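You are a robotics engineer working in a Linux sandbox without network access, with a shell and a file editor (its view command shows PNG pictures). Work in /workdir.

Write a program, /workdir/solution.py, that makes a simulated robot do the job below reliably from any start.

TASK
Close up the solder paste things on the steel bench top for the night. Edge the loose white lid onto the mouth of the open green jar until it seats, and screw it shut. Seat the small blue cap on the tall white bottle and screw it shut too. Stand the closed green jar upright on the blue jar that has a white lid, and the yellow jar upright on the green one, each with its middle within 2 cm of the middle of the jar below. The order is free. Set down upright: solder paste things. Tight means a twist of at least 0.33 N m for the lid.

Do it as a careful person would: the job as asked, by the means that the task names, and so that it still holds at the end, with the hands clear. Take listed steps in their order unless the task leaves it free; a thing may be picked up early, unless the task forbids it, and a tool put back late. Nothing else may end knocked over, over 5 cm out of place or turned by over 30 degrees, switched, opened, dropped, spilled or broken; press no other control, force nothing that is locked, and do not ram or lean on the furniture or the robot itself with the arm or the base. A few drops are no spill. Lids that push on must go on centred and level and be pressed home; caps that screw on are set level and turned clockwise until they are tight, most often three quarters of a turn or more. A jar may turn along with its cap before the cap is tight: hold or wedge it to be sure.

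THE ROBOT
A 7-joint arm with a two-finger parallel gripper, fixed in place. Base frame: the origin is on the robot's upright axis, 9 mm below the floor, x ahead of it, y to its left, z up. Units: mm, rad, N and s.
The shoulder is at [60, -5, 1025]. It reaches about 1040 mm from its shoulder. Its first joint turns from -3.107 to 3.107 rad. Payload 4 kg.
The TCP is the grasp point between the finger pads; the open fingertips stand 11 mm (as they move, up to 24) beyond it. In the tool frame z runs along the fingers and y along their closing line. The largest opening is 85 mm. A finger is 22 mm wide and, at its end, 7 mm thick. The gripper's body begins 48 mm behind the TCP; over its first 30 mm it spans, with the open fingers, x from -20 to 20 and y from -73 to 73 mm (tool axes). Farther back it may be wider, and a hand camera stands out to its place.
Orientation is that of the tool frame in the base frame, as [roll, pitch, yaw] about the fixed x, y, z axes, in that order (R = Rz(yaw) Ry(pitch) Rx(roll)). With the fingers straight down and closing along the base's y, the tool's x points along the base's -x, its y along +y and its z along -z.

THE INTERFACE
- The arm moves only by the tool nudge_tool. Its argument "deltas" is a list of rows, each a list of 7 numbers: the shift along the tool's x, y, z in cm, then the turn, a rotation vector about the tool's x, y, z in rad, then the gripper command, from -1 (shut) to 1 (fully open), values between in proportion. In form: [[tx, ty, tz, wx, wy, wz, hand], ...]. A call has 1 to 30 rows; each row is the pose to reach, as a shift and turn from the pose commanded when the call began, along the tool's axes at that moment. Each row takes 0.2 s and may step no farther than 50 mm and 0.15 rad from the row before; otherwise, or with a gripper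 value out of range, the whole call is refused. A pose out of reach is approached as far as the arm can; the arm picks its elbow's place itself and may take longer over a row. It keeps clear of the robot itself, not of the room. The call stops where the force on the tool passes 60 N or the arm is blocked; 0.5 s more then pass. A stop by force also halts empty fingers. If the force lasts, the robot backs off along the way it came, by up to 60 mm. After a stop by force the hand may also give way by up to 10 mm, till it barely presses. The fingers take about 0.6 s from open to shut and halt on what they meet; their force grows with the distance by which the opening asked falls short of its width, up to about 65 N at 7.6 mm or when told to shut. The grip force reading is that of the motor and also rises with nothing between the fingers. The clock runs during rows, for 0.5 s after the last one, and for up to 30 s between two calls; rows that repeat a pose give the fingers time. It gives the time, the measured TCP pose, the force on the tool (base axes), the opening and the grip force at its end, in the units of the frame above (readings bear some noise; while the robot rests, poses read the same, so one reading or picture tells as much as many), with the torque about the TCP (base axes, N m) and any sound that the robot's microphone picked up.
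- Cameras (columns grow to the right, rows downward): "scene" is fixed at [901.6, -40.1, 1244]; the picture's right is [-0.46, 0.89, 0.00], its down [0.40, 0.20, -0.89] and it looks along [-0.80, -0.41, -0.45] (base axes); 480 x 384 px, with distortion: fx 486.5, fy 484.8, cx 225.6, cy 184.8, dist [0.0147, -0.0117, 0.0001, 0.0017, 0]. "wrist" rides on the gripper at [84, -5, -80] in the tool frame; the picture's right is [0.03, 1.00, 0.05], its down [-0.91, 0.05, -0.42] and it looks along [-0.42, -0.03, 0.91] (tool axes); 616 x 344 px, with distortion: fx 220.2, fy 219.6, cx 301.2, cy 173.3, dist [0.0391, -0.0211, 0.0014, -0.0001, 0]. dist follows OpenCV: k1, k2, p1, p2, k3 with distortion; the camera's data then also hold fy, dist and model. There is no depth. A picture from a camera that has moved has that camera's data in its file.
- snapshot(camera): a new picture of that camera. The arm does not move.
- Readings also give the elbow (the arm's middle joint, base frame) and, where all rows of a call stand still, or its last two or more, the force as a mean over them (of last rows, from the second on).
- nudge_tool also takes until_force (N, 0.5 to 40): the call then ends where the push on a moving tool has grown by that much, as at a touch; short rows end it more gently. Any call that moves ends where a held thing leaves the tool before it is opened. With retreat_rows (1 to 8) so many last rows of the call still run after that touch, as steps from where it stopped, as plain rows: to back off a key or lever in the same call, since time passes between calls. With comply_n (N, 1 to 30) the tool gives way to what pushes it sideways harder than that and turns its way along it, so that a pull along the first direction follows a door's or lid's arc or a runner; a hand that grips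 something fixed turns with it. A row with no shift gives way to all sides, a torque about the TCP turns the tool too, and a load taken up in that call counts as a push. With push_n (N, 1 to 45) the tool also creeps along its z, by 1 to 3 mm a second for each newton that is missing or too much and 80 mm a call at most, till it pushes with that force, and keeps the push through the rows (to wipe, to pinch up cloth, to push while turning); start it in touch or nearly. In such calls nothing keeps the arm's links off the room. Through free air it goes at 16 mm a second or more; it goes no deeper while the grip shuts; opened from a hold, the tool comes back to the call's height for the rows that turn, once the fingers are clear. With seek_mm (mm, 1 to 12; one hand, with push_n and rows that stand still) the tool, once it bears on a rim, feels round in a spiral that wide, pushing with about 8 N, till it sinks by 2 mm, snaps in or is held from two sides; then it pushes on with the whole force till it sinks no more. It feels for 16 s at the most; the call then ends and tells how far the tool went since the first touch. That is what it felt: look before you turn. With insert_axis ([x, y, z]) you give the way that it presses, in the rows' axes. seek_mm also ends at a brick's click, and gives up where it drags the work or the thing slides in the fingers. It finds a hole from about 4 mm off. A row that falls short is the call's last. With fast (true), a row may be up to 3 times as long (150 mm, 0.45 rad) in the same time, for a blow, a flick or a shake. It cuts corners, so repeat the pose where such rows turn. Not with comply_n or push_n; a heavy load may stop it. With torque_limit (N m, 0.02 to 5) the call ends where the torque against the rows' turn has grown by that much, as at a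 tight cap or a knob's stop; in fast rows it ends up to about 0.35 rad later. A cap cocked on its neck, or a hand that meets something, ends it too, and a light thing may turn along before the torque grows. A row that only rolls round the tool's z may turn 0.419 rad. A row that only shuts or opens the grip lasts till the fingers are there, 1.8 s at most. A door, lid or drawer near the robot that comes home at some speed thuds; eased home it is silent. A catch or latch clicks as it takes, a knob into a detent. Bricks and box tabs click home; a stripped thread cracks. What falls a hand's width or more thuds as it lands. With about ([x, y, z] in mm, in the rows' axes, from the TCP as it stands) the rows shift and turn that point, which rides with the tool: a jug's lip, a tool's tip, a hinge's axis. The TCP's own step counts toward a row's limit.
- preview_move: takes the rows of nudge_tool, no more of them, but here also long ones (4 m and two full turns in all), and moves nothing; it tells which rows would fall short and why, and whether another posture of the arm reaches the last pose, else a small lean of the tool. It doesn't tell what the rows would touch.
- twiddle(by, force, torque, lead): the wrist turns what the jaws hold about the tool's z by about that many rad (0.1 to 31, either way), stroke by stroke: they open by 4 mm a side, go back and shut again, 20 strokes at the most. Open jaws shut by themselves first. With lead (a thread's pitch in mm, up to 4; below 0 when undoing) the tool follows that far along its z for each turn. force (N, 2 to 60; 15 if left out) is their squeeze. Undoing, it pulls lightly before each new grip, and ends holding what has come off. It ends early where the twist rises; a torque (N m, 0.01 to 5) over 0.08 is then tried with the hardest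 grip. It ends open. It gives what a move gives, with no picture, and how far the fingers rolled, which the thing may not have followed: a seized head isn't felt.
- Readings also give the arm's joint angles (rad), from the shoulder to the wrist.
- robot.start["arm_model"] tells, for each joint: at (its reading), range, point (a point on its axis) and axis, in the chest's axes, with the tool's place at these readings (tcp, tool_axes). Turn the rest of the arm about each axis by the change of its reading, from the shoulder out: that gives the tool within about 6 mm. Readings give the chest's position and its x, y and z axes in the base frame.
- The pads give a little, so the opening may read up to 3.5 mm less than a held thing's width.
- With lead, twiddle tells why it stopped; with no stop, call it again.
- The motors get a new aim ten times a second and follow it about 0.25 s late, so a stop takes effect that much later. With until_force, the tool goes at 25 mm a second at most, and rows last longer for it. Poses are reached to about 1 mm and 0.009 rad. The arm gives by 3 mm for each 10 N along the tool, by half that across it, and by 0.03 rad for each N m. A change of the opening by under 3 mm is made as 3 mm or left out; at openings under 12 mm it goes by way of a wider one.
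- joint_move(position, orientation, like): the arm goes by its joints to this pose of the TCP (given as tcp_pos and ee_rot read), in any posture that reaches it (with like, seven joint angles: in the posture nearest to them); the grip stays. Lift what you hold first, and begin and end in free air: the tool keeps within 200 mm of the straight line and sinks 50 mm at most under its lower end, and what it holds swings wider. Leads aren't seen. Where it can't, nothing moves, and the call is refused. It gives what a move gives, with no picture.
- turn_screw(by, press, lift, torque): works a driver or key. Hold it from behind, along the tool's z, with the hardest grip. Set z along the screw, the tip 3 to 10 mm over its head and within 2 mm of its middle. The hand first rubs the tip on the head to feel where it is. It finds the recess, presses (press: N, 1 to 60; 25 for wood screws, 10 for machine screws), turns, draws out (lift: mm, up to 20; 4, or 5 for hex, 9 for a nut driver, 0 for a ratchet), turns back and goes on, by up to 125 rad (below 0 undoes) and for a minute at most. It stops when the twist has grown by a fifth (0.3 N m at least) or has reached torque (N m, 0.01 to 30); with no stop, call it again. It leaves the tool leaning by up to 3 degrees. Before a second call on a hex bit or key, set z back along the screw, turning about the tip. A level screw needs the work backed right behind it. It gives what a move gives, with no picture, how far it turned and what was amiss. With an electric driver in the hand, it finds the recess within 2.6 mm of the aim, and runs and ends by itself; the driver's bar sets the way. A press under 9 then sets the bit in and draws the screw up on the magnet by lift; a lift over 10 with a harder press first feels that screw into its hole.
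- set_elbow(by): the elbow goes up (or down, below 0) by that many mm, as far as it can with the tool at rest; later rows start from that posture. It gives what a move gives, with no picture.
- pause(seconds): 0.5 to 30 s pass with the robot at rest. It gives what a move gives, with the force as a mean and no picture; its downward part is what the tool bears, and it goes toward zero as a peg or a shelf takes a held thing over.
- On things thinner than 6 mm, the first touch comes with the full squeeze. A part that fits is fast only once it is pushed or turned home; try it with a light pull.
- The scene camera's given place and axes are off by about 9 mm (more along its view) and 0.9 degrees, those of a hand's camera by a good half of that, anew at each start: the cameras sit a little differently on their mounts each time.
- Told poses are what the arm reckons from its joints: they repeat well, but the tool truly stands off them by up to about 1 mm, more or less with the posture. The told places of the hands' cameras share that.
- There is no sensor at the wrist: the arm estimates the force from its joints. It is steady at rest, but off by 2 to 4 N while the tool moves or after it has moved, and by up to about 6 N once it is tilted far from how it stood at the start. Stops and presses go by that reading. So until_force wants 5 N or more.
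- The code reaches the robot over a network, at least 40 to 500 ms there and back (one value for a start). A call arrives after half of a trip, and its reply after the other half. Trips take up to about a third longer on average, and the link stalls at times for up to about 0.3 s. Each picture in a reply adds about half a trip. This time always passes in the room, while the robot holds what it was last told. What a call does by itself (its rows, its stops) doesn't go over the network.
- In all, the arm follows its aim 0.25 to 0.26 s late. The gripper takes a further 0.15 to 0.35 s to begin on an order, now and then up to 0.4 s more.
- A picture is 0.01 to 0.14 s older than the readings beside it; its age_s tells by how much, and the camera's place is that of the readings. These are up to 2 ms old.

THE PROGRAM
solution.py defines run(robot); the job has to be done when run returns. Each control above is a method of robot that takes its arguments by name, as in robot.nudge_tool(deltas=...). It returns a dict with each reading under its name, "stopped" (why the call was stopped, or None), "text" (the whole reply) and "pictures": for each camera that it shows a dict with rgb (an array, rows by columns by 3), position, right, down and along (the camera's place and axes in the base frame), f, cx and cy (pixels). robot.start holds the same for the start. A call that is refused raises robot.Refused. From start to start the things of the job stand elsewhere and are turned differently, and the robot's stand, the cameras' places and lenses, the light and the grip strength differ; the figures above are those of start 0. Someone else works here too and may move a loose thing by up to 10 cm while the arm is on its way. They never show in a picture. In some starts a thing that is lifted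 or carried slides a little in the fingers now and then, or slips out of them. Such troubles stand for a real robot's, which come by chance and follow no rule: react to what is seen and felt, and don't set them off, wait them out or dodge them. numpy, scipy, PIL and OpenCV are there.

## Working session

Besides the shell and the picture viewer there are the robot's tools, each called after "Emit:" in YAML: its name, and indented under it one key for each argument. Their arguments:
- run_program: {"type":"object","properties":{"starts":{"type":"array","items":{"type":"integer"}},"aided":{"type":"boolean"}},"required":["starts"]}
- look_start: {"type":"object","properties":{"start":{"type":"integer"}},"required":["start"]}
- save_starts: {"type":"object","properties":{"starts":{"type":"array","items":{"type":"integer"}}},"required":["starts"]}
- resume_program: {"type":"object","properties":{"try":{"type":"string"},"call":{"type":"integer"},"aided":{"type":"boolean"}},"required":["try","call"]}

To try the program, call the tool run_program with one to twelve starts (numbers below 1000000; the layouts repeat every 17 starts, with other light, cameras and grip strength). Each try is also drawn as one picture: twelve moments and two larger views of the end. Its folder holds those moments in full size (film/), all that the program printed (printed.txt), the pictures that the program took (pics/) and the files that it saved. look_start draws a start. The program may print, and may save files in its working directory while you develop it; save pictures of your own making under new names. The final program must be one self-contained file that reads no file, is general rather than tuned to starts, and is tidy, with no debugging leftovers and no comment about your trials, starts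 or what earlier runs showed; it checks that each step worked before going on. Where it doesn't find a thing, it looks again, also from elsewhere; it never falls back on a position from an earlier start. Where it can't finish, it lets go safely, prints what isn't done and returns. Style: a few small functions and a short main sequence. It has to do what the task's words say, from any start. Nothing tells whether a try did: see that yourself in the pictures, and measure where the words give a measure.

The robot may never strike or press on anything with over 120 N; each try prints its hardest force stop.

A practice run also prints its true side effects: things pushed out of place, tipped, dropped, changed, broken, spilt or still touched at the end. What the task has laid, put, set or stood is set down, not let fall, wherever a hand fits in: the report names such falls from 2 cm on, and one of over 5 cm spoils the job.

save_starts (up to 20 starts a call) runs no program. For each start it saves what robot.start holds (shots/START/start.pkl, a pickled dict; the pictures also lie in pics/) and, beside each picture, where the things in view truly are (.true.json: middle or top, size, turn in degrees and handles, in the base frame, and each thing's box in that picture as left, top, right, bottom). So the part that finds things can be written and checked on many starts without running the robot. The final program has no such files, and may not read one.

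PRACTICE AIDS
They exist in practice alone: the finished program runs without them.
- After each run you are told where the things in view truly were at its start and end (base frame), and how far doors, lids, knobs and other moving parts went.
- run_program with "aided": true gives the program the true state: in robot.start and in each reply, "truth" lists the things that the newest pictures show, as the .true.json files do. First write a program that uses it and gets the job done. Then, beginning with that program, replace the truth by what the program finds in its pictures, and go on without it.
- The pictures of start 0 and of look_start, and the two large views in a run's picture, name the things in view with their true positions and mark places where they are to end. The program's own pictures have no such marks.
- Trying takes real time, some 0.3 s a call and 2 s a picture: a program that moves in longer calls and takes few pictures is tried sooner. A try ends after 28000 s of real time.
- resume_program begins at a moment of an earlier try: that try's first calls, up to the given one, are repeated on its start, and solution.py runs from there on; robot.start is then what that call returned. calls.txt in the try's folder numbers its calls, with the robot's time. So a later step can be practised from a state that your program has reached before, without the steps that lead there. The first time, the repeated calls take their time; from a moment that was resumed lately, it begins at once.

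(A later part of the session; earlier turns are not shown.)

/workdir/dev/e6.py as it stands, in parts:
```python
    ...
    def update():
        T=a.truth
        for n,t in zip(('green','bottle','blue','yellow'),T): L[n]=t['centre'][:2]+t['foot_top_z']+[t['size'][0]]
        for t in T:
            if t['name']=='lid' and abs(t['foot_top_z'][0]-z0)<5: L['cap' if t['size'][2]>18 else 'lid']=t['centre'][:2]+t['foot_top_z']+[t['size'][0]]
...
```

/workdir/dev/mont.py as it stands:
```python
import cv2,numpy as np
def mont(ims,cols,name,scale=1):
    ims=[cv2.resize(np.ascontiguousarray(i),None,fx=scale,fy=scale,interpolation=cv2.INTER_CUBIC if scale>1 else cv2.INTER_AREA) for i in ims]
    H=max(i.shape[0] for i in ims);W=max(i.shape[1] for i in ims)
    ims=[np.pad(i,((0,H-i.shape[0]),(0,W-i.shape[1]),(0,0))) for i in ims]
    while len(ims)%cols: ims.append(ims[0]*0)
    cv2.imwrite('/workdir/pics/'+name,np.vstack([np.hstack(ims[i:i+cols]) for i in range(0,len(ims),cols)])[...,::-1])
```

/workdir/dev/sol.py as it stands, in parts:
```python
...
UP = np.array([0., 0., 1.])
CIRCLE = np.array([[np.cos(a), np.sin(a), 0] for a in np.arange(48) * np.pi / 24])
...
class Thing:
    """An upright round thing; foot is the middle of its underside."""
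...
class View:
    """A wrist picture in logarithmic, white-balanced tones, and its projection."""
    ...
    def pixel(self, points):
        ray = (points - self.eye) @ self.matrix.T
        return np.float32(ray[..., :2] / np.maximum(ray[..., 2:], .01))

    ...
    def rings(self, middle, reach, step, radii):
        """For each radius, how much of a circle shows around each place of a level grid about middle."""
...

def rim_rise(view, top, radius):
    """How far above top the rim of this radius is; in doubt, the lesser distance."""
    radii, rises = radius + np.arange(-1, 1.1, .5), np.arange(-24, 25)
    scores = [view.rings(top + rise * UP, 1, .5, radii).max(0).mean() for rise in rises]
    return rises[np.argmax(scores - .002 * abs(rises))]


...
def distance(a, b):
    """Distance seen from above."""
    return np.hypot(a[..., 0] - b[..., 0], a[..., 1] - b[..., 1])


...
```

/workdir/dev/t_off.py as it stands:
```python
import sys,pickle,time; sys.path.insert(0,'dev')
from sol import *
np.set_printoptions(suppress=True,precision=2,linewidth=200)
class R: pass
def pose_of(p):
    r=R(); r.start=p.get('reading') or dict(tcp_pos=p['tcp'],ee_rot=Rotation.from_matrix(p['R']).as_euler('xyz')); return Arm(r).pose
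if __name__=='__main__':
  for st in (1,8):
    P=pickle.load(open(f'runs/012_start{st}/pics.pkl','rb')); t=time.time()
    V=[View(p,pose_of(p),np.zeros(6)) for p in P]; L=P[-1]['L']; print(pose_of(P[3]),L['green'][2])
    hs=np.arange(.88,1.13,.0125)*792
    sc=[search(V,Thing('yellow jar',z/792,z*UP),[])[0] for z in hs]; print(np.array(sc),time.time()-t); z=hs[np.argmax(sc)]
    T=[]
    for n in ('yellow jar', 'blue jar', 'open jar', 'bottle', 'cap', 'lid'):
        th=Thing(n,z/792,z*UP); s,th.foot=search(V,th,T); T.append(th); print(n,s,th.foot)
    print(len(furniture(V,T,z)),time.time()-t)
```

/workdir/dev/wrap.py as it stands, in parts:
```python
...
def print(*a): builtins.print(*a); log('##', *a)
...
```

```bash
cd /workdir; for f in runs/01[0-7]_start*/log.txt; do if grep -q "left the tool" $f; then echo == $f; grep -B2 "left the tool" $f | cut -c1-170; fi; done
```

```text
== runs/010_start11/log.txt
       lid [758.0, 124.0, 901.0] 44.0 0 [893.0, 909.0]
unpush t84.9 [750.1, 126.2, 891.3] [-3.127, -0.047, -2.646] F [2.1, 0.9, 6.9] T [0.06, 0.08, -0.08] w 73.2 g 6.6 q7 -2.819 None []
move t86.1 [748.9, 125.7, 923.4] [-3.136, -0.002, -2.644] F [0.1, 1.0, 4.1] T [-0.14, 0.05, -0.07] w 41.5 g 0.1 q7 -2.693 stopped in row 1: the held thing left the tool; 
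== runs/010_start13/log.txt
       solder paste jar [522.0, -385.0, 892.0] -51.0 0 [853.0, 930.0]
       lid [522.0, -385.0, 926.0] -51.0 0 [918.0, 934.0]
unpush t81.7 [519.4, -385.2, 957.5] [3.126, -0.026, 2.742] F [1.8, 1.8, 1.2] T [-0.16, 0.05, 0.16] w 37.7 g 0.0 q7 -2.798 stopped in row 6: the held thing left the tool; 
== runs/010_start2/log.txt
       lid [665.0, 35.0, 832.0] 31.0 0 [825.0, 839.0]
unpush t124.8 [662.2, 37.9, 830.0] [3.138, -0.021, -2.798] F [1.8, -2.9, 6.2] T [0.5, -0.07, 0.19] w 69.5 g 6.4 q7 -2.635 None []
move t126.7 [661.4, 36.2, 860.7] [3.133, 0.001, -2.798] F [-1.2, -1.4, 2.9] T [0.31, 0.05, 0.15] w 26.0 g 0.0 q7 -2.628 stopped in row 1: the held thing left the tool; th
== runs/010_start3/log.txt
       solder paste jar [641.0, -54.0, 854.0] 23.0 0 [817.0, 891.0]
       lid [641.0, -54.0, 887.0] 23.0 0 [879.0, 895.0]
unpush t123.3 [643.3, -58.4, 918.8] [3.104, -0.028, -2.927] F [-0.1, 0.0, 0.6] T [-0.12, -0.01, 0.26] w 37.6 g 0.1 q7 -2.285 stopped in row 5: the held thing left the too
== runs/010_start36/log.txt
       lid [673.0, 33.0, 832.0] 30.0 0 [825.0, 839.0]
unpush t123.7 [672.1, 36.8, 862.3] [-3.119, 0.017, -2.791] F [-1.3, -0.7, 4.3] T [0.11, 0.06, 0.02] w 32.8 g 0.1 q7 -2.957 None ['stops so far: 1']
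move t124.8 [671.5, 36.7, 887.9] [3.14, -0.007, -2.791] F [-0.3, -0.9, -0.5] T [0.07, 0.11, 0.14] w 32.4 g 0.0 q7 -2.932 stopped in row 1: the held thing left the tool; t
== runs/010_start4/log.txt
       solder paste jar [510.0, -525.0, 767.0] -46.0 0 [734.0, 801.0]
       lid [510.0, -525.0, 797.0] -47.0 0 [790.0, 804.0]
unpush t103.9 [507.3, -520.7, 827.5] [-3.138, -0.003, 2.564] F [2.3, 0.1, 0.4] T [0.12, 0.29, 0.07] w 31.5 g 0.1 q7 -2.623 stopped in row 6: the held thing left the tool;
== runs/016_start17/log.txt
   pic 76 close>pick>look
   TRUE 76 te jar [ 454. -522.  794.] tilt 7 rel [26.6 31.1 64.2]
t533 close>set_down>travel>move 2 419.6 -519.4 863.3 | 2.75 0.003 0.448 F -0.1 -0.6 -0.4 Tz -0.2 w 0.0 g 40.0 q7 2.08 stopped in row 1: the held thing left the tool; the 
## Trouble: the arm was stopped on its way: stopped in row 1: the held thing left the tool; the commanded pose is now the measured one.
--
t635 close>pick>grip 1 457.6 -523.2 835.4 | 2.76 0.001 0.449 F 0.6 -0.6 1.6 Tz -0.24 w 46.4 g 50.0 q7 1.88 
   pic 99 close>pick>look
t636 close>pick>move 2 453.8 -510.6 862.8 | 2.74 -0.001 0.454 F -0.1 -3.0 -0.7 Tz -0.03 w 35.9 g 0.0 q7 1.88 stopped in row 2: the held thing left the tool; the commande
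== runs/016_start22/log.txt
t837 stack>pick>grip 1 436.4 -436.3 851.2 | -1.26 0.000 -0.001 F -0.4 0.1 0.7 Tz 0.01 w 52.8 g 64.9 q7 -1.55 
   pic 81 stack>pick>look
t840 stack>pick>move 2 436.5 -435.8 882.7 | -1.25 0.004 0.002 F 0.6 0.0 -0.6 Tz 0.02 w 41.4 g 0.0 q7 -1.52 stopped in row 2: the held thing left the tool; the commande
== runs/016_start23/log.txt
   TRUE 51 te jar [ 431. -489.  911.] tilt 69 rel [-10.9  54.9  74.4]
   TRUE 51 lid [ 463. -489.  924.] tilt 69 rel [-16.6  86.3  61.2]
t534 stack>locate>look_down_on>travel>move 6 378.6 -485.2 990.1 | 2.74 0.004 0.002 F 0.0 5.3 -0.2 Tz 0.07 w 8.0 g 0.6 q7 2.60 stopped in row 1: the held thing left the to
## Trouble: the arm was stopped on its way: stopped in row 1: the held thing left the tool; the commanded pose is now the measured one.
== runs/016_start30/log.txt
   pic 26 close>pick>look
   TRUE 26 lid [ 118. -372.  905.] tilt 1 rel [-0.5  0.1 13.1]
t184 close>seat>locate>look_down_on>travel>move 20 115.3 -425.1 966.5 | -2.46 -0.002 -0.005 F 2.0 0.1 0.0 Tz 0.06 w 0.0 g 16.2 q7 -2.01 stopped in row 5: the held thing l
## Trouble: the arm was stopped on its way: stopped in row 5: the held thing left the tool; the commanded pose is now the measured one.
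--
t519 free_hand>move 2 23.9 -599.1 1116.3 | -1.24 0.000 -0.001 F -0.7 0.0 2.3 Tz 0.04 w 42.2 g 45.7 q7 -1.21 
t523 free_hand>set_down>travel>move 5 31.4 -478.6 1117.4 | -1.24 0.002 -0.001 F 2.0 -1.0 1.9 Tz 0.03 w 42.2 g 46.0 q7 -1.18 
t528 free_hand>set_down>travel>move 21 174.6 -398.2 919.8 | -2.65 -0.000 -0.005 F 1.3 -0.1 1.4 Tz 0.17 w 1.3 g 3.0 q7 -2.50 stopped in row 20: the held thing left the too
--
t1382 stack>pick>grip 1 261.1 -532.4 940.5 | -2.76 -0.001 -0.005 F 0.4 -0.8 2.1 Tz 0.24 w 59.2 g 45.8 q7 -2.37 
   pic 190 stack>pick>look
t1385 stack>pick>move 2 261.7 -532.4 972.9 | -2.75 0.002 0.005 F 0.4 -0.3 0.2 Tz 0.29 w 19.5 g 0.2 q7 -2.38 stopped in row 2: the held thing left the tool; the commande
== runs/017_start17/log.txt
t776 stack>pick>grip 1 318.5 -499.9 808.7 | 2.75 0.001 -0.000 F 2.1 -0.6 1.7 Tz -0.11 w 61.6 g 19.5 q7 2.57 ez 1301 
t777 stack>pick>move 1 318.4 -499.6 832.8 | 2.75 0.002 0.000 F -0.2 -1.4 -6.2 Tz -0.1 w 61.6 g 19.1 q7 2.57 ez 1311 
t779 stack>locate>look_down_on>travel>move 7 442.1 -438.4 889.5 | 2.58 0.002 0.002 F -0.7 -0.5 -1.0 Tz -0.18 w 58.9 g 0.1 q7 2.42 ez 1319 stopped in row 7: the held thing
== runs/017_start22/log.txt
t620 stack>pick>move 3 435.6 -435.6 821.2 | 0.12 0.003 0.304 F -1.4 -0.1 1.2 Tz -0.08 w 85.1 g 0.1 q7 0.13 ez 1223 
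t622 stack>pick>grip 1 435.8 -435.9 821.7 | 0.12 0.002 0.304 F -0.7 0.3 0.8 Tz -0.04 w 62.3 g 18.9 q7 0.13 ez 1223 
t624 stack>pick>move 1 441.6 -441.3 845.6 | 0.12 -0.002 0.293 F 1.5 -0.1 0.6 Tz -0.04 w 60.8 g 0.2 q7 0.13 ez 1226 stopped in row 1: the held thing left the tool; the com
```

```bash
cd /workdir; for s in 30 23 17 22 28 12; do echo == $s; grep -e RES -e rim_rise -e '##' runs/017_start$s/log.txt | sed 's/   RES //; s/   rim_rise/rr/; s/ err \[.* \([-0-9.]\+\) *\]/(\1)/' | cut -c1-60 | tr '\n' ';' | cut -c1-1100; echo; grep mount runs/017_start$s/log.txt | tail -1 | cut -c1-150; done
```

```text
== 30
feel_top [30] 933.5;rr 1(6.3);lower [np.float64(31.15051903114187)] -0.11;stroke [1.5] 1.1;stroke [1.5] 0.8;stroke [1.5] 1.4;tighten [38] 0.48;tighten [55] 0.45;## The cap is screwed on with about 0.48 N m.;free_spot [] [ 265.65 -526.62  852.75];rr 2(1.22);lower [25] 1.49;rr 1(7.3);lower [np.float64(23.613610149942332)] 0.25;stroke [1.5] 1.2;stroke [1.5] 0.6;stroke [1.5] 1.1;tighten [38] 0.22;tighten [55] 0.54;## The lid is screwed on with about 0.54 N m.;rr -21(-18.07);lower [25] -21.32;## The green jar stands on the blue jar, 1 mm off its middle;## Trouble: the yellow jar is not in the fingers.;## Trouble: the yellow jar is not in the fingers.;## Trouble: the yellow jar is not in the fingers.;## Trouble: the hand met something on its way.;## Trouble: the hand met something on its way.;## Trouble: the yellow jar was not found standing within rea;## Not done: standing the yellow jar on the green one.;

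   mount [0.57 0.67 2.31] [-2.59 -0.11 -8.58] [0.05 0.34 0.27 0.17 0.5  1.09 0.07 0.22 0.18 0.06 0.1 ]
== 23
feel_top [30] 947.7;rr 0(7.59);lower [np.float64(31.396193771626297)] -0.18;stroke [1.5] 1.2;stroke [1.5] 1.0;stroke [1.5] 1.0;tighten [38] 0.56;## The cap is screwed on with about 0.56 N m.;free_spot [] [ 364.85 -499.08  865.72];rr 0(0.33);lower [25] 0.45;rr 1(7.28);lower [np.float64(23.744636678200692)] -0.03;stroke [1.5] 1.1;stroke [1.5] 0.6;stroke [1.5] 0.9;tighten [38] 0.55;## The lid is screwed on with about 0.55 N m.;rr -21(-16.27);lower [25] -20.95;## The green jar stands on the blue jar, 1 mm off its middle;rr -23(-17.07);lower [25] -21.73;## The yellow jar stands on the green jar, 0 mm off its midd;

   mount [2.63 1.92 2.17] [-3.71 12.57  9.  ] [0.06 0.23 0.3  0.16 0.18 0.19 0.21 0.01 0.07 0.1 ]
== 17
feel_top [30] 828.3;rr 2(6.33);lower [np.float64(29.33044982698962)] -0.89;stroke [1.5] 0.8;stroke [1.5] 0.8;stroke [1.5] 0.8;tighten [38] 0.36;tighten [55] 0.43;## The cap is screwed on with about 0.43 N m.;free_spot [] [ 322.21 -502.97  756.65];rr 1(-0.19);lower [25] 0.85;rr 2(7.25);lower [np.float64(22.642906574394463)] 0.8;stroke [1.5] 0.9;stroke [1.5] 0.7;stroke [1.5] 0.6;tighten [38] 0.26;tighten [55] 0.54;## The lid is screwed on with about 0.54 N m.;## Trouble: the green jar is not in the fingers.;## Trouble: the green jar is not in the fingers.;## Trouble: the green jar is not in the fingers.;## Trouble: the green jar is not in the fingers.;## Trouble: the green jar is not in the fingers.;## Trouble: the green jar is not in the fingers.;## Trouble: the green jar was not found standing within reac;## Not done: standing the green jar on the blue one.;## Not done: standing the yellow jar on the green one.;

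   mount [ 4.73 -5.88  1.15] [0.83 2.79 0.98] [0.05 0.08 0.15 0.09 0.22 0.28 0.06 0.16 0.05 0.05 0.17]
== 22
feel_top [30] 842.6;rr 0(6.22);lower [np.float64(29.577854671280278)] -0.47;stroke [1.5] 0.8;stroke [1.5] 1.3;stroke [1.5] 1.2;tighten [38] 0.49;tighten [55] 0.54;## The cap is screwed on with about 0.54 N m.;rr 2(6.77);lower [np.float64(22.774855824682813)] -0.04;stroke [1.5] 1.2;stroke [1.5] 1.1;stroke [1.5] 0.7;tighten [38] 0.32;tighten [55] 0.45;## The lid is screwed on with about 0.45 N m.;rr -11(-14.65);lower [25] -17.14;## The green jar stands on the blue jar, 1 mm off its middle;## Trouble: the yellow jar is not in the fingers.;rr -18(-14.25);lower [25] -18.63;## The yellow jar stands on the green jar, 1 mm off its midd;

   mount [ 3.27 -2.31 -0.56] [ 0.65 -2.82 -4.91] [0.14 0.11 0.35 0.31 0.44 0.67 0.16 0.06 0.17 0.21 0.09]
== 28
feel_top [30] 908.1;rr -1(-0.99);lower [np.float64(30.71107266435986)] 15.86;rr -1(-0.79);lower [np.float64(21.859218981710228)] 16.06;rr -1(-2.09);lower [np.float64(22.059218981710274)] 15.76;rr 0(-0.59);lower [np.float64(21.75921898171032)] 16.26;rr -1(6.11);lower [np.float64(21.25921898171032)] -0.04;stroke [1.5] 0.7;stroke [1.5] 1.2;stroke [1.5] 0.9;tighten [38] 0.34;tighten [55] 0.76;## The cap is screwed on with about 0.76 N m.;## Trouble: the open jar was not found standing within reach;## Not done: closing the green jar.;## Not done: standing the green jar on the blue one.;## Not done: standing the yellow jar on the green one.;

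   mount [  4.71  -2.91 -15.09] [2.69 4.23 1.93] [0.05 0.06 0.15 0.15 0.14 0.1  0.09 0.16 0.08 0.07 0.14]
== 12
feel_top [30] 908.8;rr 0(7.23);lower [np.float64(30.72318339100346)] 1.27;stroke [1.5] 1.1;stroke [1.5] 1.3;stroke [1.5] 0.7;tighten [38] 0.46;tighten [55] 0.76;## The cap is screwed on with about 0.76 N m.;rr -1(-2.25);lower [np.float64(23.385697808535177)] 7.49;rr -7(-15.45);lower [np.float64(13.48981380787609)] 0.29;stroke [1.5] 1.0;stroke [1.5] 1.3;stroke [1.5] 0.8;tighten [38] 0.4;tighten [55] 0.53;## The lid is screwed on with about 0.53 N m.;rr 1(4.7);lower [25] 1.28;## The green jar stands on the blue jar, 0 mm off its middle;rr -5(1.1);lower [25] 3.07;## The yellow jar stands on the green jar, 1 mm off its midd;

   mount [ 1.89 -2.   -5.44] [-8.38 -0.24 -2.29] [0.25 0.17 0.23 0.14 6.63 0.58 0.2  0.18 0.2  0.14 0.43 0.29]
```

```bash
cd /workdir; grep -v -e sweep -e settle -e ' pic ' -e search -e mount runs/017_start23/log.txt | cut -c1-150 | sed -n 14,92p | sed 's/close>//; s/ q7.*ez/ ez/'
```

```text
t184 pick>locate>look_down_on>travel>move 9 218.7 -315.5 981.2 | -1.87 -0.002 0.000 F 0.0 3.2 0.9 Tz -0.01 w 85.2 g 0.0 ez 1437 
t186 pick>locate>look_down_on>travel>move 2 217.0 -314.5 947.3 | -1.86 -0.004 0.001 F 0.7 3.4 2.0 Tz 0.07 w 85.2 g 0.1 ez 1433 
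   pinpoint cap [ 135.   -327.5   889.55] [0.  1.2 0. ] err [ 0.   -0.3  -0.45]
t189 pick>grip 1 217.2 -314.7 947.6 | -1.86 -0.002 0.001 F 0.7 3.4 2.0 Tz 0.05 w 63.2 g 0.1 ez 1433 
t193 pick>travel>move 10 134.9 -326.5 930.6 | -2.75 -0.001 0.005 F 2.2 2.7 0.8 Tz -0.11 w 63.2 g 0.1 ez 1432 
   pinpoint cap [ 135.   -326.3   889.55] [0. 0. 0.] err [ 0.   -0.3  -0.45]
t195 pick>move 2 135.0 -326.2 891.9 | -2.75 0.002 -0.004 F 1.3 1.3 3.1 Tz 0.0 w 63.2 g 0.1 ez 1421 
t197 pick>grip 1 135.0 -326.2 892.0 | -2.75 0.002 -0.004 F 1.3 1.3 3.2 Tz 0.01 w 43.2 g 23.3 ez 1421 
t198 pick>move 1 134.9 -326.4 915.8 | -2.75 0.003 0.000 F 0.7 1.9 0.1 Tz 0.02 w 43.2 g 22.7 ez 1428 
t200 seat>locate>look_down_on>travel>move 7 134.4 -326.3 1106.8 | -2.75 0.003 0.002 F 1.0 2.7 -0.9 Tz 0.07 w 43.2 g 22.4 ez 1445 
t203 seat>locate>look_down_on>travel>move 8 68.2 -512.6 1141.5 | -2.59 -0.001 -0.003 F 2.9 3.3 -0.5 Tz 0.04 w 43.2 g 22.3 ez 1377 
   TRUE 26 lid [  69. -512. 1128.] tilt 0 rel [-0.1  0.3 13.7]
   pinpoint bottle [  25.4  -440.4  1084.33] [0.4 0.4 0. ] err [-0.2   1.    0.33]
t208 seat>lower>travel>move 13 26.5 -440.3 1136.9 | -1.26 -0.001 0.003 F 1.4 3.8 -0.9 Tz 0.1 w 43.2 g 22.3 ez 1421 
t209 seat>lower>travel>move 1 25.8 -440.1 1124.4 | -1.25 -0.001 0.004 F -0.3 3.8 -0.6 Tz 0.11 w 43.2 g 22.4 ez 1422 
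t211 seat>lower>move 2 25.7 -440.5 1093.3 | -1.25 0.002 -0.003 F 0.6 1.0 -1.0 Tz 0.15 w 43.2 g 22.8 ez 1422 stopped in row 2: the force
   TRUE 27 lid [  26. -440. 1079.] tilt 0 rel [-0.5  0.4 14.3]
   rim_rise 0 err [-0.3  -0.5   7.59]
   RES lower [np.float64(31.396193771626297)] -0.18
t215 screw>turn_back>press 8 25.7 -440.5 1093.3 | -1.26 0.004 -0.005 F 1.8 2.4 7.3 Tz 0.01 w 43.2 g 22.5 ez 1422 
t216 screw>turn_back>grip 1 25.8 -440.5 1093.3 | -1.26 0.004 -0.004 F 0.3 2.1 -0.6 Tz -0.11 w 57.2 g 0.0 ez 1422 
t217 screw>turn_back>move 1 26.5 -439.8 1093.5 | -1.26 -0.002 0.003 F 0.8 2.7 -0.8 Tz 0.05 w 57.2 g 0.1 ez 1421 
t221 screw>stroke>clamp>grip 1 25.2 -440.1 1094.1 | -1.25 0.009 0.000 F 0.5 4.1 1.1 Tz 0.01 w 43.2 g 80.1 ez 1422 
t223 screw>stroke>clamp>press 8 25.2 -440.2 1094.0 | -1.25 0.006 0.000 F 0.6 3.3 21.0 Tz 0.14 w 43.2 g 79.7 ez 1422 
t226 screw>stroke 8 25.0 -439.9 1092.8 | -2.75 0.002 -0.002 F 3.7 5.8 23.4 Tz -0.05 w 43.2 g 79.7 ez 1411 
   RES stroke [1.5] 1.2
t229 screw>turn_back>press 8 25.2 -439.8 1092.8 | -2.74 0.002 -0.002 F 3.0 3.7 8.3 Tz 0.03 w 43.2 g 79.2 ez 1411 
t230 screw>turn_back>grip 1 25.4 -439.5 1092.8 | -2.74 0.006 0.000 F -1.5 2.3 -0.7 Tz -0.07 w 57.6 g 0.0 ez 1411 
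t233 screw>turn_back>move 11 25.7 -439.5 1094.0 | -1.24 -0.018 0.010 F 0.8 3.7 0.0 Tz 0.04 w 57.6 g 0.2 ez 1419 
t236 screw>stroke>clamp>grip 1 24.8 -440.0 1093.3 | -1.26 0.009 -0.003 F 1.1 2.0 -0.4 Tz -0.03 w 42.8 g 78.3 ez 1422 
t238 screw>stroke>clamp>press 8 24.8 -439.9 1093.2 | -1.27 0.010 -0.003 F -0.2 2.8 20.1 Tz -0.14 w 42.8 g 77.9 ez 1422 
t242 screw>stroke 8 25.5 -438.6 1092.2 | -2.76 0.006 0.003 F 2.6 5.3 24.2 Tz -0.01 w 42.8 g 77.7 ez 1410 
   RES stroke [1.5] 1.0
t245 screw>turn_back>press 8 25.6 -438.6 1092.2 | -2.77 0.009 0.002 F 2.2 3.2 8.8 Tz 0.13 w 42.8 g 77.8 ez 1410 
t246 screw>turn_back>grip 1 25.6 -438.5 1092.2 | -2.77 0.009 0.002 F 2.1 3.2 0.5 Tz 0.09 w 57.6 g 0.1 ez 1410 
t250 screw>turn_back>move 12 25.1 -438.7 1094.5 | -1.25 -0.002 -0.001 F 0.6 2.8 -1.2 Tz 0.03 w 57.6 g 0.2 ez 1420 
t254 screw>stroke>clamp>grip 1 25.5 -439.6 1093.2 | -1.25 0.002 0.000 F 0.3 2.8 -1.3 Tz 0.02 w 42.4 g 78.2 ez 1420 
t257 screw>stroke>clamp>press 8 25.6 -439.8 1093.0 | -1.25 0.007 0.000 F 2.4 1.6 23.0 Tz -0.06 w 42.4 g 78.4 ez 1421 
t260 screw>stroke 8 25.4 -439.9 1092.0 | -2.74 -0.002 0.007 F 2.8 1.0 19.8 Tz 0.15 w 42.4 g 78.6 ez 1409 
   RES stroke [1.5] 1.0
t262 screw>turn_back>press 8 25.3 -439.9 1091.9 | -2.75 -0.002 0.007 F 0.7 0.3 8.1 Tz 0.06 w 42.4 g 78.2 ez 1409 
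t264 screw>turn_back>grip 1 25.3 -439.8 1091.9 | -2.75 -0.002 0.007 F 0.9 1.3 -0.8 Tz 0.01 w 57.2 g 0.1 ez 1409 
t267 screw>turn_back>move 11 26.3 -439.3 1092.5 | -1.25 -0.004 0.000 F 2.0 2.3 0.2 Tz 0.06 w 57.2 g 0.0 ez 1419 
t276 screw>tighten>clamp>grip 1 25.0 -439.6 1093.5 | -1.25 -0.006 0.002 F 1.3 3.6 0.6 Tz 0.01 w 43.2 g 78.4 ez 1419 
t278 screw>tighten>clamp>press 8 25.1 -439.6 1093.4 | -1.25 -0.006 0.002 F 1.2 2.4 37.8 Tz -0.09 w 43.2 g 78.9 ez 1419 
t279 screw>tighten 1 25.1 -439.6 1093.4 | -1.25 -0.006 0.000 F 1.2 2.3 37.7 Tz -0.09 w 43.2 g 78.8 ez 1419 
t280 screw>tighten 1 25.1 -439.6 1093.4 | -1.25 -0.006 0.000 F 1.1 2.3 37.8 Tz -0.08 w 43.2 g 78.4 ez 1419 
t281 screw>tighten 1 25.0 -439.6 1093.3 | -1.38 -0.006 0.002 F 0.4 4.5 37.6 Tz 0.02 w 43.2 g 78.9 ez 1418 
t282 screw>tighten 1 25.0 -439.5 1093.3 | -1.52 -0.006 0.000 F 0.4 2.3 38.9 Tz 0.09 w 43.2 g 78.1 ez 1417 
t283 screw>tighten 1 25.0 -439.1 1093.3 | -1.65 -0.005 0.000 F 1.8 2.4 36.0 Tz 0.53 w 43.2 g 78.2 ez 1417 
t284 screw>tighten 1 25.2 -439.1 1093.3 | -1.67 -0.007 0.000 F 1.4 3.2 38.1 Tz 0.75 w 43.2 g 79.2 ez 1416 
t284 screw>tighten 1 25.4 -439.3 1093.3 | -1.71 -0.007 0.000 F 3.2 4.9 36.6 Tz 0.44 w 43.2 g 78.4 ez 1416 
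t285 screw>tighten 1 25.6 -439.6 1093.4 | -1.74 -0.006 0.000 F 3.0 4.0 39.9 Tz 0.49 w 43.2 g 78.9 ez 1416 
t286 screw>tighten 1 25.7 -439.8 1093.4 | -1.77 -0.005 0.000 F 4.0 4.0 37.4 Tz 0.46 w 43.2 g 78.7 ez 1415 
   RES tighten [38] 0.56
t288 screw>press 8 25.9 -439.3 1093.4 | -1.76 -0.006 0.003 F 0.8 4.4 8.4 Tz 0.0 w 43.2 g 78.2 ez 1416 
t290 let_go>grip 1 25.9 -439.3 1093.5 | -1.76 -0.006 0.002 F 0.1 4.5 -0.3 Tz 0.08 w 63.6 g 0.1 ez 1416 
t291 let_go>move 2 25.8 -438.3 1130.8 | -1.76 -0.009 0.007 F 0.3 2.4 -0.7 Tz -0.05 w 63.6 g 0.0 ez 1417 
t293 let_go>grip 1 25.5 -438.2 1130.8 | -1.76 -0.009 0.007 F 0.3 2.2 -0.7 Tz -0.04 w 85.2 g 0.0 ez 1417 
## The cap is screwed on with about 0.56 N m.
t311 locate>look_down_on>travel>move 17 436.3 -471.3 1001.7 | -1.51 0.002 0.000 F 1.0 4.5 -1.1 Tz -0.13 w 85.2 g 0.0 ez 1323 
   TRUE 28 lid [  26. -439. 1076.] tilt 0 rel [282.2 299.4 -74.9]
   pinpoint open jar [ 372.5  -527.5   943.87] [-1.6  1.6  0. ] err [-0.1   0.1  -0.13]
   RES free_spot [] [ 364.85 -499.08  865.72]
t314 pick>locate>look_down_on>travel>move 1 434.8 -471.5 1001.6 | -1.51 0.002 0.000 F 0.7 3.5 -0.5 Tz -0.09 w 85.2 g 0.0 ez 1324 
   pinpoint open jar [ 370.9  -525.9   943.87] [0. 0. 0.] err [-0.1   0.1  -0.13]
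t317 pick>grip 1 434.9 -471.5 1001.6 | -1.51 0.002 0.000 F 0.7 3.5 -0.5 Tz -0.12 w 74.4 g 0.1 ez 1324 
t318 pick>travel>move 2 403.1 -432.1 1001.8 | -1.51 0.002 0.002 F -0.3 3.4 -1.7 Tz -0.03 w 74.4 g 0.0 ez 1361 
t323 pick>travel>move 14 366.8 -523.3 983.4 | -2.74 0.000 0.145 F -0.1 5.1 -0.8 Tz -0.11 w 74.4 g 0.0 ez 1334 
   pinpoint open jar [ 370.9  -525.9   943.87] [0.4 0.  0. ] err [ 0.3   0.1  -0.13]
t326 pick>move 2 371.1 -526.3 950.9 | -2.75 0.002 0.154 F -0.3 3.3 1.4 Tz -0.05 w 74.4 g 0.1 ez 1326 
t327 pick>grip 1 371.4 -525.9 951.0 | -2.75 -0.001 0.154 F -1.6 3.4 0.9 Tz -0.05 w 53.6 g 31.8 ez 1326 
t328 pick>move 1 367.9 -523.7 974.2 | -2.75 0.000 0.143 F 1.0 1.8 -4.5 Tz -0.05 w 53.2 g 31.9 ez 1332 
t329 set_down>lower>travel>move 1 364.3 -498.7 975.8 | -2.75 0.002 0.152 F 1.0 2.8 -4.0 Tz -0.18 w 53.2 g 31.6 ez 1349 
t332 set_down>lower>move 2 365.9 -499.5 951.1 | -2.75 -0.001 0.150 F 0.0 1.2 -4.2 Tz -0.11 w 53.2 g 32.0 ez 1342 stopped in row 2: the 
   TRUE 31 te jar [ 366. -499.  905.] tilt 0 rel [ 7.1  0.4 45.6]
   rim_rise 0 err [-0.1  -0.5   0.33]
   RES lower [25] 0.45
t334 set_down>let_go>grip 1 365.5 -499.7 951.1 | -2.75 -0.001 0.152 F 0.0 2.8 -0.5 Tz -0.1 w 73.2 g 0.1 ez 1342 
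```

```bash
cd /workdir; grep -v -e sweep -e settle -e search -e mount runs/017_start12/log.txt | sed -n '/The cap is screwed/,/RES stroke/p' | cut -c1-170 | sed 's/close>//; s/ q7.*ez [0-9]*//' | tail -32
```

```text
   TRUE 45 lid [  75. -471. 1158.] tilt 26 rel [ 0.8  0.2 15.8]
   TRUE 46 lid [  17. -409. 1158.] tilt 26 rel [ 0.7  0.3 15.7]
   TRUE 47 lid [ -54. -458. 1159.] tilt 26 rel [ 0.6 -0.2 15.4]
   TRUE 48 lid [ -92. -382. 1158.] tilt 26 rel [ 0.5  0.2 15.5]
   TRUE 49 lid [-174. -409. 1158.] tilt 26 rel [ 0.6 -0.1 15.3]
   TRUE 50 lid [-191. -325. 1158.] tilt 26 rel [ 0.7 -0.2 16.2]
t454 seat>locate>look_down_on>travel>move 28 475.0 -135.0 960.7 | -1.56 0.004 -0.002 F 0.6 0.1 -1.7 Tz 0.0 w 57.7 g 13.5 
   pic 51 seat>locate>look_down_on>look
   TRUE 51 lid [ 475. -136.  945.] tilt 1 rel [ 0.7 -0.3 16. ]
   pinpoint open jar [ 457.5  -212.5   905.13] [ 2.  -0.4  0. ] err [-0.5   0.1   0.13]
t457 seat>lower>travel>move 1 474.6 -134.8 971.2 | -1.56 0.006 -0.002 F 0.2 1.9 0.0 Tz -0.01 w 57.7 g 13.8 
t459 seat>lower>travel>move 5 459.8 -213.9 971.2 | -1.25 -0.008 0.007 F 1.2 1.2 1.0 Tz 0.0 w 57.7 g 13.8 
t461 seat>lower>travel>move 2 460.2 -211.9 943.0 | -1.25 0.003 -0.002 F 1.1 0.4 0.6 Tz 0.15 w 57.7 g 13.7 
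t464 seat>lower>move 2 459.2 -213.3 928.0 | -1.25 0.003 -0.002 F 1.1 -0.2 1.9 Tz -0.08 w 57.7 g 13.7 stopped in row 1: the force on the tool change
   pic 52 seat>lower>look
   TRUE 52 lid [ 459. -214.  912.] tilt 2 rel [ 0.7  0.1 16. ]
   rim_rise -1 err [ 0.2   0.7  -2.25]
   RES lower [np.float64(23.385697808535177)] 7.49
t467 seat>lower>travel>move 3 459.2 -213.1 990.0 | -1.25 0.005 -0.002 F 0.3 0.7 -0.2 Tz -0.04 w 57.7 g 13.7 
t468 seat>lower>travel>move 1 459.5 -214.7 987.9 | -1.25 -0.007 0.005 F -0.6 2.4 -0.2 Tz -0.03 w 57.7 g 14.1 
t471 seat>lower>travel>move 2 459.3 -214.0 932.5 | -1.25 0.002 -0.002 F -0.7 1.4 2.5 Tz -0.03 w 57.7 g 14.1 
t472 seat>lower>move 2 459.6 -215.0 926.8 | -1.25 0.002 -0.002 F 2.1 0.1 -1.1 Tz -0.01 w 57.7 g 13.8 stopped in row 2: the force on the tool change
   pic 53 seat>lower>look
   rim_rise -7 err [ -0.4   -1.   -15.45]
   RES lower [np.float64(13.48981380787609)] 0.29
t476 screw>turn_back>press 8 459.5 -213.1 919.4 | -1.25 0.009 -0.001 F 1.3 1.1 5.7 Tz 0.05 w 57.7 g 13.9 
t478 screw>turn_back>grip 1 459.7 -213.1 919.3 | -1.25 0.008 -0.001 F 0.2 -0.8 -0.2 Tz 0.06 w 71.9 g 0.1 
t479 screw>turn_back>move 1 457.9 -213.3 920.7 | -1.25 -0.001 -0.003 F 1.4 1.4 0.9 Tz 0.08 w 71.9 g 0.2 
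t482 screw>stroke>clamp>grip 1 459.9 -213.3 919.7 | -1.25 -0.001 -0.003 F -0.3 0.9 1.3 Tz 0.08 w 57.7 g 73.8 
t484 screw>stroke>clamp>press 8 459.9 -213.3 919.6 | -1.25 0.002 -0.003 F -1.0 1.7 21.8 Tz 0.08 w 57.7 g 74.7 
t487 screw>stroke 8 459.9 -213.0 918.6 | -2.74 0.014 0.002 F 0.1 3.4 22.6 Tz -0.05 w 57.7 g 74.3 
   RES stroke [1.5] 1.0
```

```bash
cd /workdir; cat > dev/t_rise3.py <<'EOF'
import sys; sys.path.insert(0,'dev')
from t_off import *
from mont import mont
ims=[]; C=[]
for st in (12,22,30,23,17,28):
    D=pickle.load(open(f'runs/017_start{st}/pics.pkl','rb'))
    for i,p in enumerate(D['pics']):
        if not p['tag'].endswith('lower>look'): continue
        w=p['reading']['grip_width']/D['bench']*792
        name='cap' if w<44 else 'open jar' if w<52 else 'lid' if w<59 else 'green jar'
        C.append(dict(st=st,i=i,p=p,pose=pose_of(p),mount=D['mount'],b=D['bench'],name=name))
        if name in('cap','open jar'): continue
        pose=pose_of(p); v=View(p,pose,D['mount']); th=Thing(name,D['bench']); top=pose[:3]+(th.height-th.grip_height)*UP
        radii = th.radius + np.arange(-1, 1.1, .5)
        s=np.array([v.rings(top + rise * UP, 1, .5, radii).max(0).mean() for rise in range(-24,25)])
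        if st==12 and name=='lid': print(st,i,name,(s*100).astype(int))
        im=np.uint8(np.clip(np.exp(v.tone)*110,0,255)); im[v.clear==0]//=2
        for q in v.pixel(top+(s.argmax()-24)*UP+th.radius*CIRCLE): cv2.circle(im,tuple(np.int32(q.round()).tolist()),0,(255,0,0))
        ims.append(im[110:344,180:430])
pickle.dump(C,open('dev/held17.pkl','wb'))
mont(ims[:12],4,'rise.png',1.5)
EOF
python dev/t_rise3.py
```

```text
12 52 lid [13 14 14 14 13 13 13 11 10  8  7  6  5  6  7  9 12 13 14 15 17 19 23 25 22 17 13 10  7  4  4  6  6  6  4  4  6  6  5  3  1  0  0 -1 -2 -2 -4 -4 -3]
12 53 lid [21 20 17 14 12 11 11 11 11 11 12 12 13 14 16 17 19 20 18 16 15 14 12 11 10 10 11 13 15 16 17 12  7  7  7  5  5  5  6  4  3  1  0  0  0 -1 -2 -2 -2]
```

View /workdir/pics/rise.png

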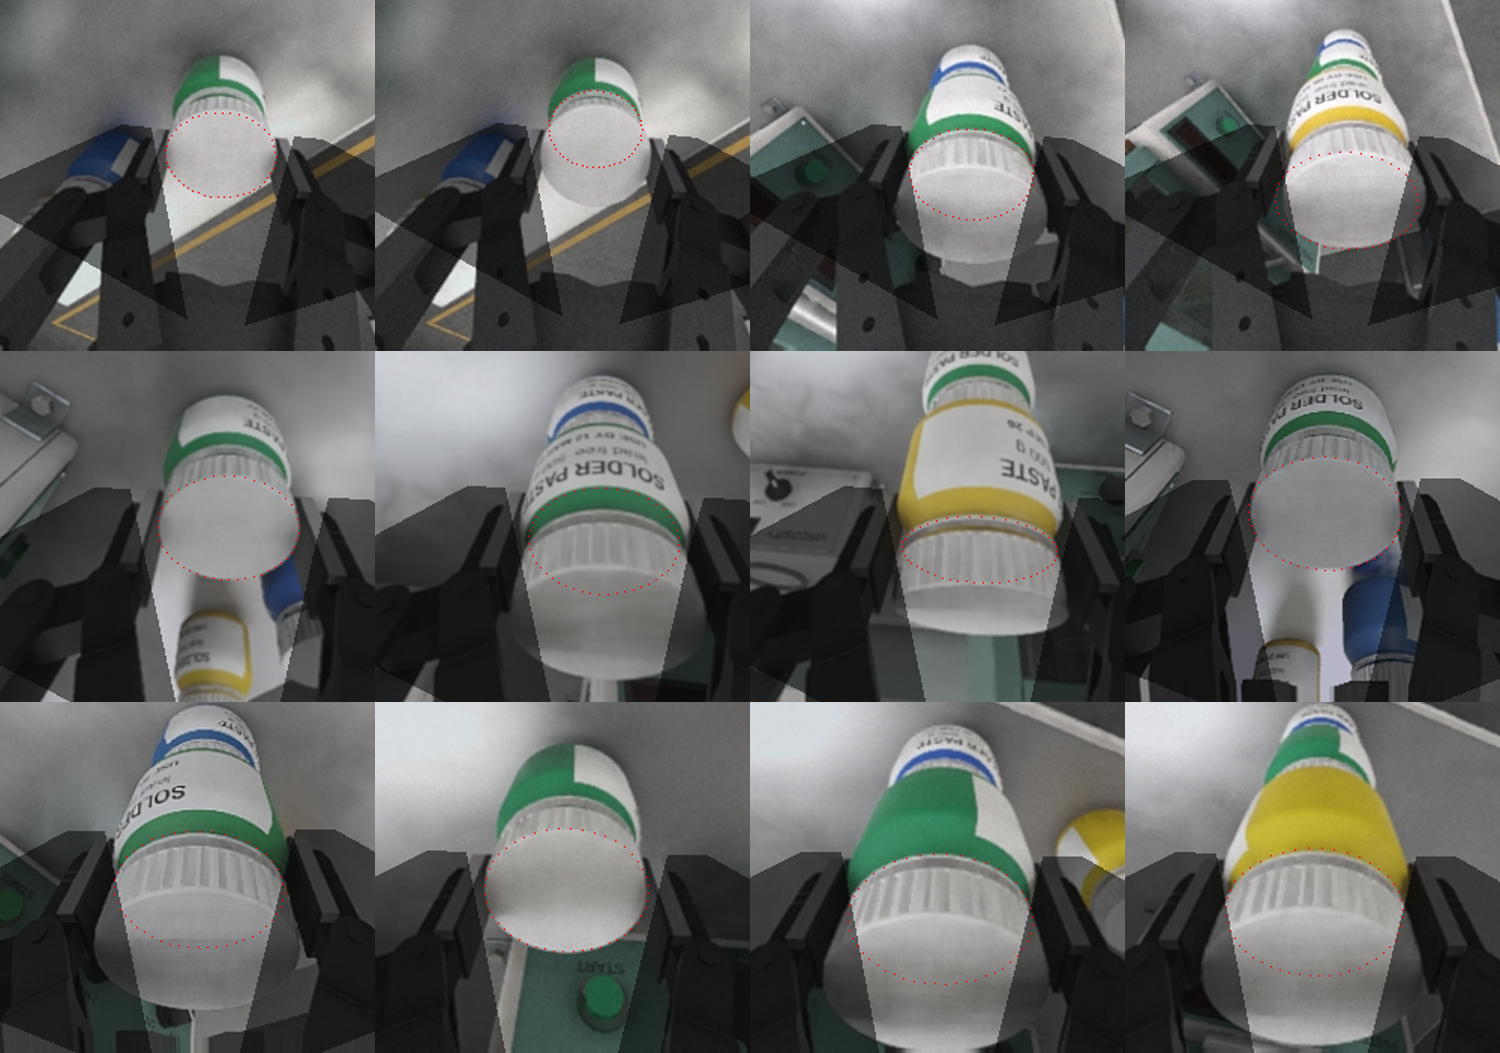

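```bash
cd /workdir; cat > dev/t_rise2.py <<'EOF'
import sys; sys.path.insert(0,'dev')
from t_off import *
C=[c for c in pickle.load(open('dev/held.pkl','rb')) if abs(c['true'][2]-c['pose'][2])<22]
for c in C:
    if c['name']=='lid' and 'stack' in c['p']['tag']: c['name']='yellow jar'
for c in pickle.load(open('dev/held17.pkl','rb')):
    T=[t for t in c['p']['truth'] if t['name'] in('lid','solder paste jar') and distance(np.array(t['centre']),c['pose'])<12]
    t=max(T,key=lambda t:t['foot_top_z'][1]); c['true']=np.r_[t['centre'][:2],t['foot_top_z'][1]]; C.append(c)
for c in C:
    c['v']=View(c['p'],c['pose'],c['mount']); c['v'].clear[:]=1
for label,reach,step,dr,red in (('mean1',1,.5,np.arange(-1,1.1,.5),lambda a:a.max(0).mean()),('max1',1,.5,np.arange(-1,1.1,.5),np.max),('max1.5',1.5,.5,np.arange(-1,1.1,.5),np.max),('max1.6 .8',1.6,.8,[-.8,0,.8],np.max),('max1 1',1,1,[-1,0,1],np.max)):
  for c in C:
    v=c['v']; th=Thing(c['name'],c['b'])
    radii = th.radius + np.array(dr); top=np.r_[c['pose'][:2],c['true'][2]]
    c['s']=np.array([red(v.rings(top + rise * UP, reach, step, radii)) for rise in range(-24,25)])
  print(label)
  for name in ('lid','cap','open jar','yellow jar','green jar'):
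    S=np.array([c['s'] for c in C if c['name']==name]); 
    if not len(S): continue
    near=S[:,21:28].max(1); far=np.c_[S[:,:19],S[:,30:]].max(1); e=S.argmax(1)-24
    print('  ',name,len(S),'near',np.sort(near)[:2],'margin',np.sort(near-far)[:4],np.sort(e)[[0,1,-2,-1]])
EOF
python dev/t_rise2.py
```

```text
mean1
   lid 28 near [0.18 0.21] margin [-0.02 -0.02  0.02  0.02] [-24 -16   2   2]
   cap 50 near [0.26 0.26] margin [0.05 0.06 0.06 0.07] [-2 -2  2  2]
   open jar 19 near [0.32 0.32] margin [0.07 0.1  0.11 0.12] [-1 -1  1  2]
   yellow jar 34 near [0.24 0.25] margin [-0.03 -0.02 -0.01 -0.01] [-22 -22   2   2]
   green jar 7 near [0.19 0.2 ] margin [-0.    0.03  0.04  0.05] [-20  -2   1   1]
max1
   lid 28 near [0.2  0.31] margin [-0.04  0.04  0.06  0.08] [-16  -2   2   2]
   cap 50 near [0.34 0.35] margin [0.08 0.09 0.11 0.12] [-3 -3  2  3]
   open jar 19 near [0.4 0.4] margin [0.12 0.12 0.14 0.14] [-1 -1  1  2]
   yellow jar 34 near [0.3  0.34] margin [-0.02  0.03  0.05  0.06] [-24  -3   2   2]
   green jar 7 near [0.25 0.29] margin [0.03 0.06 0.08 0.1 ] [-2 -1  1  2]
max1.5
   lid 28 near [0.2  0.31] margin [-0.04  0.04  0.06  0.08] [-16  -2   2   2]
   cap 50 near [0.35 0.35] margin [0.07 0.09 0.1  0.11] [-4 -3  3  3]
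   open jar 19 near [0.4  0.42] margin [0.12 0.14 0.14 0.16] [-3 -2  1  2]
   yellow jar 34 near [0.3  0.34] margin [-0.03  0.03  0.05  0.05] [-24  -3   2   2]
   green jar 7 near [0.25 0.29] margin [0.03 0.04 0.08 0.09] [-2 -1  1  2]
max1.6 .8
   lid 28 near [0.21 0.31] margin [-0.05  0.03  0.07  0.08] [-13  -3   3   3]
   cap 50 near [0.32 0.34] margin [0.07 0.08 0.08 0.08] [-4 -4  2  3]
   open jar 19 near [0.42 0.42] margin [0.13 0.15 0.16 0.16] [-2 -2  1  1]
   yellow jar 34 near [0.32 0.35] margin [-0.03  0.03  0.03  0.03] [-24  -3   2   2]
   green jar 7 near [0.27 0.29] margin [0.02 0.03 0.07 0.11] [-3 -1  1  1]
max1 1
   lid 28 near [0.26 0.34] margin [-0.05  0.05  0.07  0.08] [-16  -3   2   3]
   cap 50 near [0.38 0.39] margin [0.07 0.08 0.08 0.09] [-3 -2  2  2]
   open jar 19 near [0.5 0.5] margin [0.18 0.18 0.18 0.18] [-1 -1  1  1]
   yellow jar 34 near [0.38 0.39] margin [0.01 0.01 0.02 0.03] [-2 -2  2  3]
   green jar 7 near [0.31 0.32] margin [0.02 0.06 0.09 0.11] [-2 -1  1  1]
```

```bash
cd /workdir; cat > dev/mk_lying.py <<'EOF'
import sys,glob,re; sys.path.insert(0,'dev')
from t_off import *
from mont import mont
out=[]; ims=[]
for f in ('016_start23','016_start32','016_start30','017_start17','017_start30'):
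    D=pickle.load(open(f'runs/{f}/pics.pkl','rb')); P=D['pics']
    runs=[]; cur=[]
    for i,p in enumerate(P+[dict(tag='')]):
        if 'sweep' in p['tag'] and len(cur)<19: cur.append(i)
        else:
            if len(cur)==19: runs.append(cur)
            cur=[i] if 'sweep' in p['tag'] else []
    n=0
    for r in runs:
        L={tuple(t['centre']):t for i in r for t in P[i]['truth'] if t['name'] in('lid','solder paste jar') and t['tilt']>45}
        if not L or n>=2 or P[r[0]]['reading']['grasp_force']>5: continue
        n+=1
        print(f,r[0],[(t['name'][-3:],t['centre'],t['tilt'],t['size']) for t in L.values()])
        out.append(dict(f=f,pics=[P[i] for i in r],mount=D['mount'],bench=D['bench'],L=list(L.values())))
        c=np.array(list(L)[0]); best=min(r,key=lambda i:distance(np.array(P[i]['position']),c)); v=View(P[best],pose_of(P[best]),D['mount']); x,y=np.int32(v.pixel(c))
        ims.append(np.pad(P[best]['rgb'],((60,60),(60,60),(0,0)))[max(y,0):y+120,max(x,0):x+120])
    del D,P
pickle.dump(out,open('dev/lying.pkl','wb')); mont(ims,5,'lying.png',2.5); print(out[0]['L'][0])
EOF
python dev/mk_lying.py
```

```text
016_start23 53 [('jar', [451.0, -487.0, 902.0], 90, [71.0, 71.0, 78.0]), ('lid', [485.0, -486.0, 902.0], 90, [60.0, 60.0, 16.0])]Traceback (most recent call last):
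  File "/workdir/dev/mk_lying.py", line 19, in <module>
    out.append(dict(f=f,pics=[P[i] for i in r],mount=D['mount'],bench=D['bench'],L=list(L.values())))
                                                     ~^^^^^^^^^
KeyError: 'mount'
```

View /workdir/pics/lying.png

```text
The path /workdir/pics/lying.png does not exist. Please provide a valid path.
```

```bash
cd /workdir; python - <<'EOF'
s=open('dev/mk_lying.py').read()
s=s.replace("P=D['pics']\n","P=D['pics']\n    if f[2]=='6': E=pickle.load(open(f'dev/close_{f[9:]}.pkl','rb')); D.update(mount=E['mount'],bench=E['bench']); del E\n")
open('dev/mk_lying.py','w').write(s)
EOF
python dev/mk_lying.py
```

```text
016_start23 53 [('jar', [451.0, -487.0, 902.0], 90, [71.0, 71.0, 78.0]), ('lid', [485.0, -486.0, 902.0], 90, [60.0, 60.0, 16.0])]
016_start23 73 [('jar', [451.0, -487.0, 902.0], 90, [71.0, 71.0, 78.0]), ('lid', [485.0, -486.0, 902.0], 90, [60.0, 60.0, 16.0])]
016_start32 71 [('jar', [441.0, -20.0, 850.0], 90, [68.0, 68.0, 74.0]), ('lid', [415.0, 1.0, 851.0], 90, [58.0, 57.0, 15.0])]
016_start32 91 [('jar', [441.0, -20.0, 850.0], 90, [68.0, 68.0, 74.0]), ('lid', [415.0, 1.0, 851.0], 90, [58.0, 57.0, 15.0])]
016_start30 28 [('lid', [109.0, -320.0, 865.0], 180, [43.0, 43.0, 23.0])]
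016_start30 73 [('lid', [151.0, -388.0, 875.0], 90, [43.0, 43.0, 23.0])]
017_start17 87 [('jar', [368.0, -441.0, 789.0], 90, [62.0, 62.0, 67.0]), ('lid', [338.0, -444.0, 789.0], 90, [52.0, 52.0, 14.0])]
017_start17 107 [('jar', [368.0, -441.0, 789.0], 90, [62.0, 62.0, 67.0]), ('lid', [338.0, -444.0, 789.0], 90, [52.0, 52.0, 14.0])]
017_start30 85 [('jar', [744.0, -542.0, 889.0], 90, [70.0, 70.0, 77.0])]
017_start30 105 [('jar', [744.0, -542.0, 889.0], 90, [70.0, 70.0, 77.0])]
{'name': 'solder paste jar', 'centre': [451.0, -487.0, 902.0], 'size': [71.0, 71.0, 78.0], 'yaw': -86.0, 'tilt': 90, 'foot_top_z': [863.0, 940.0]}
```

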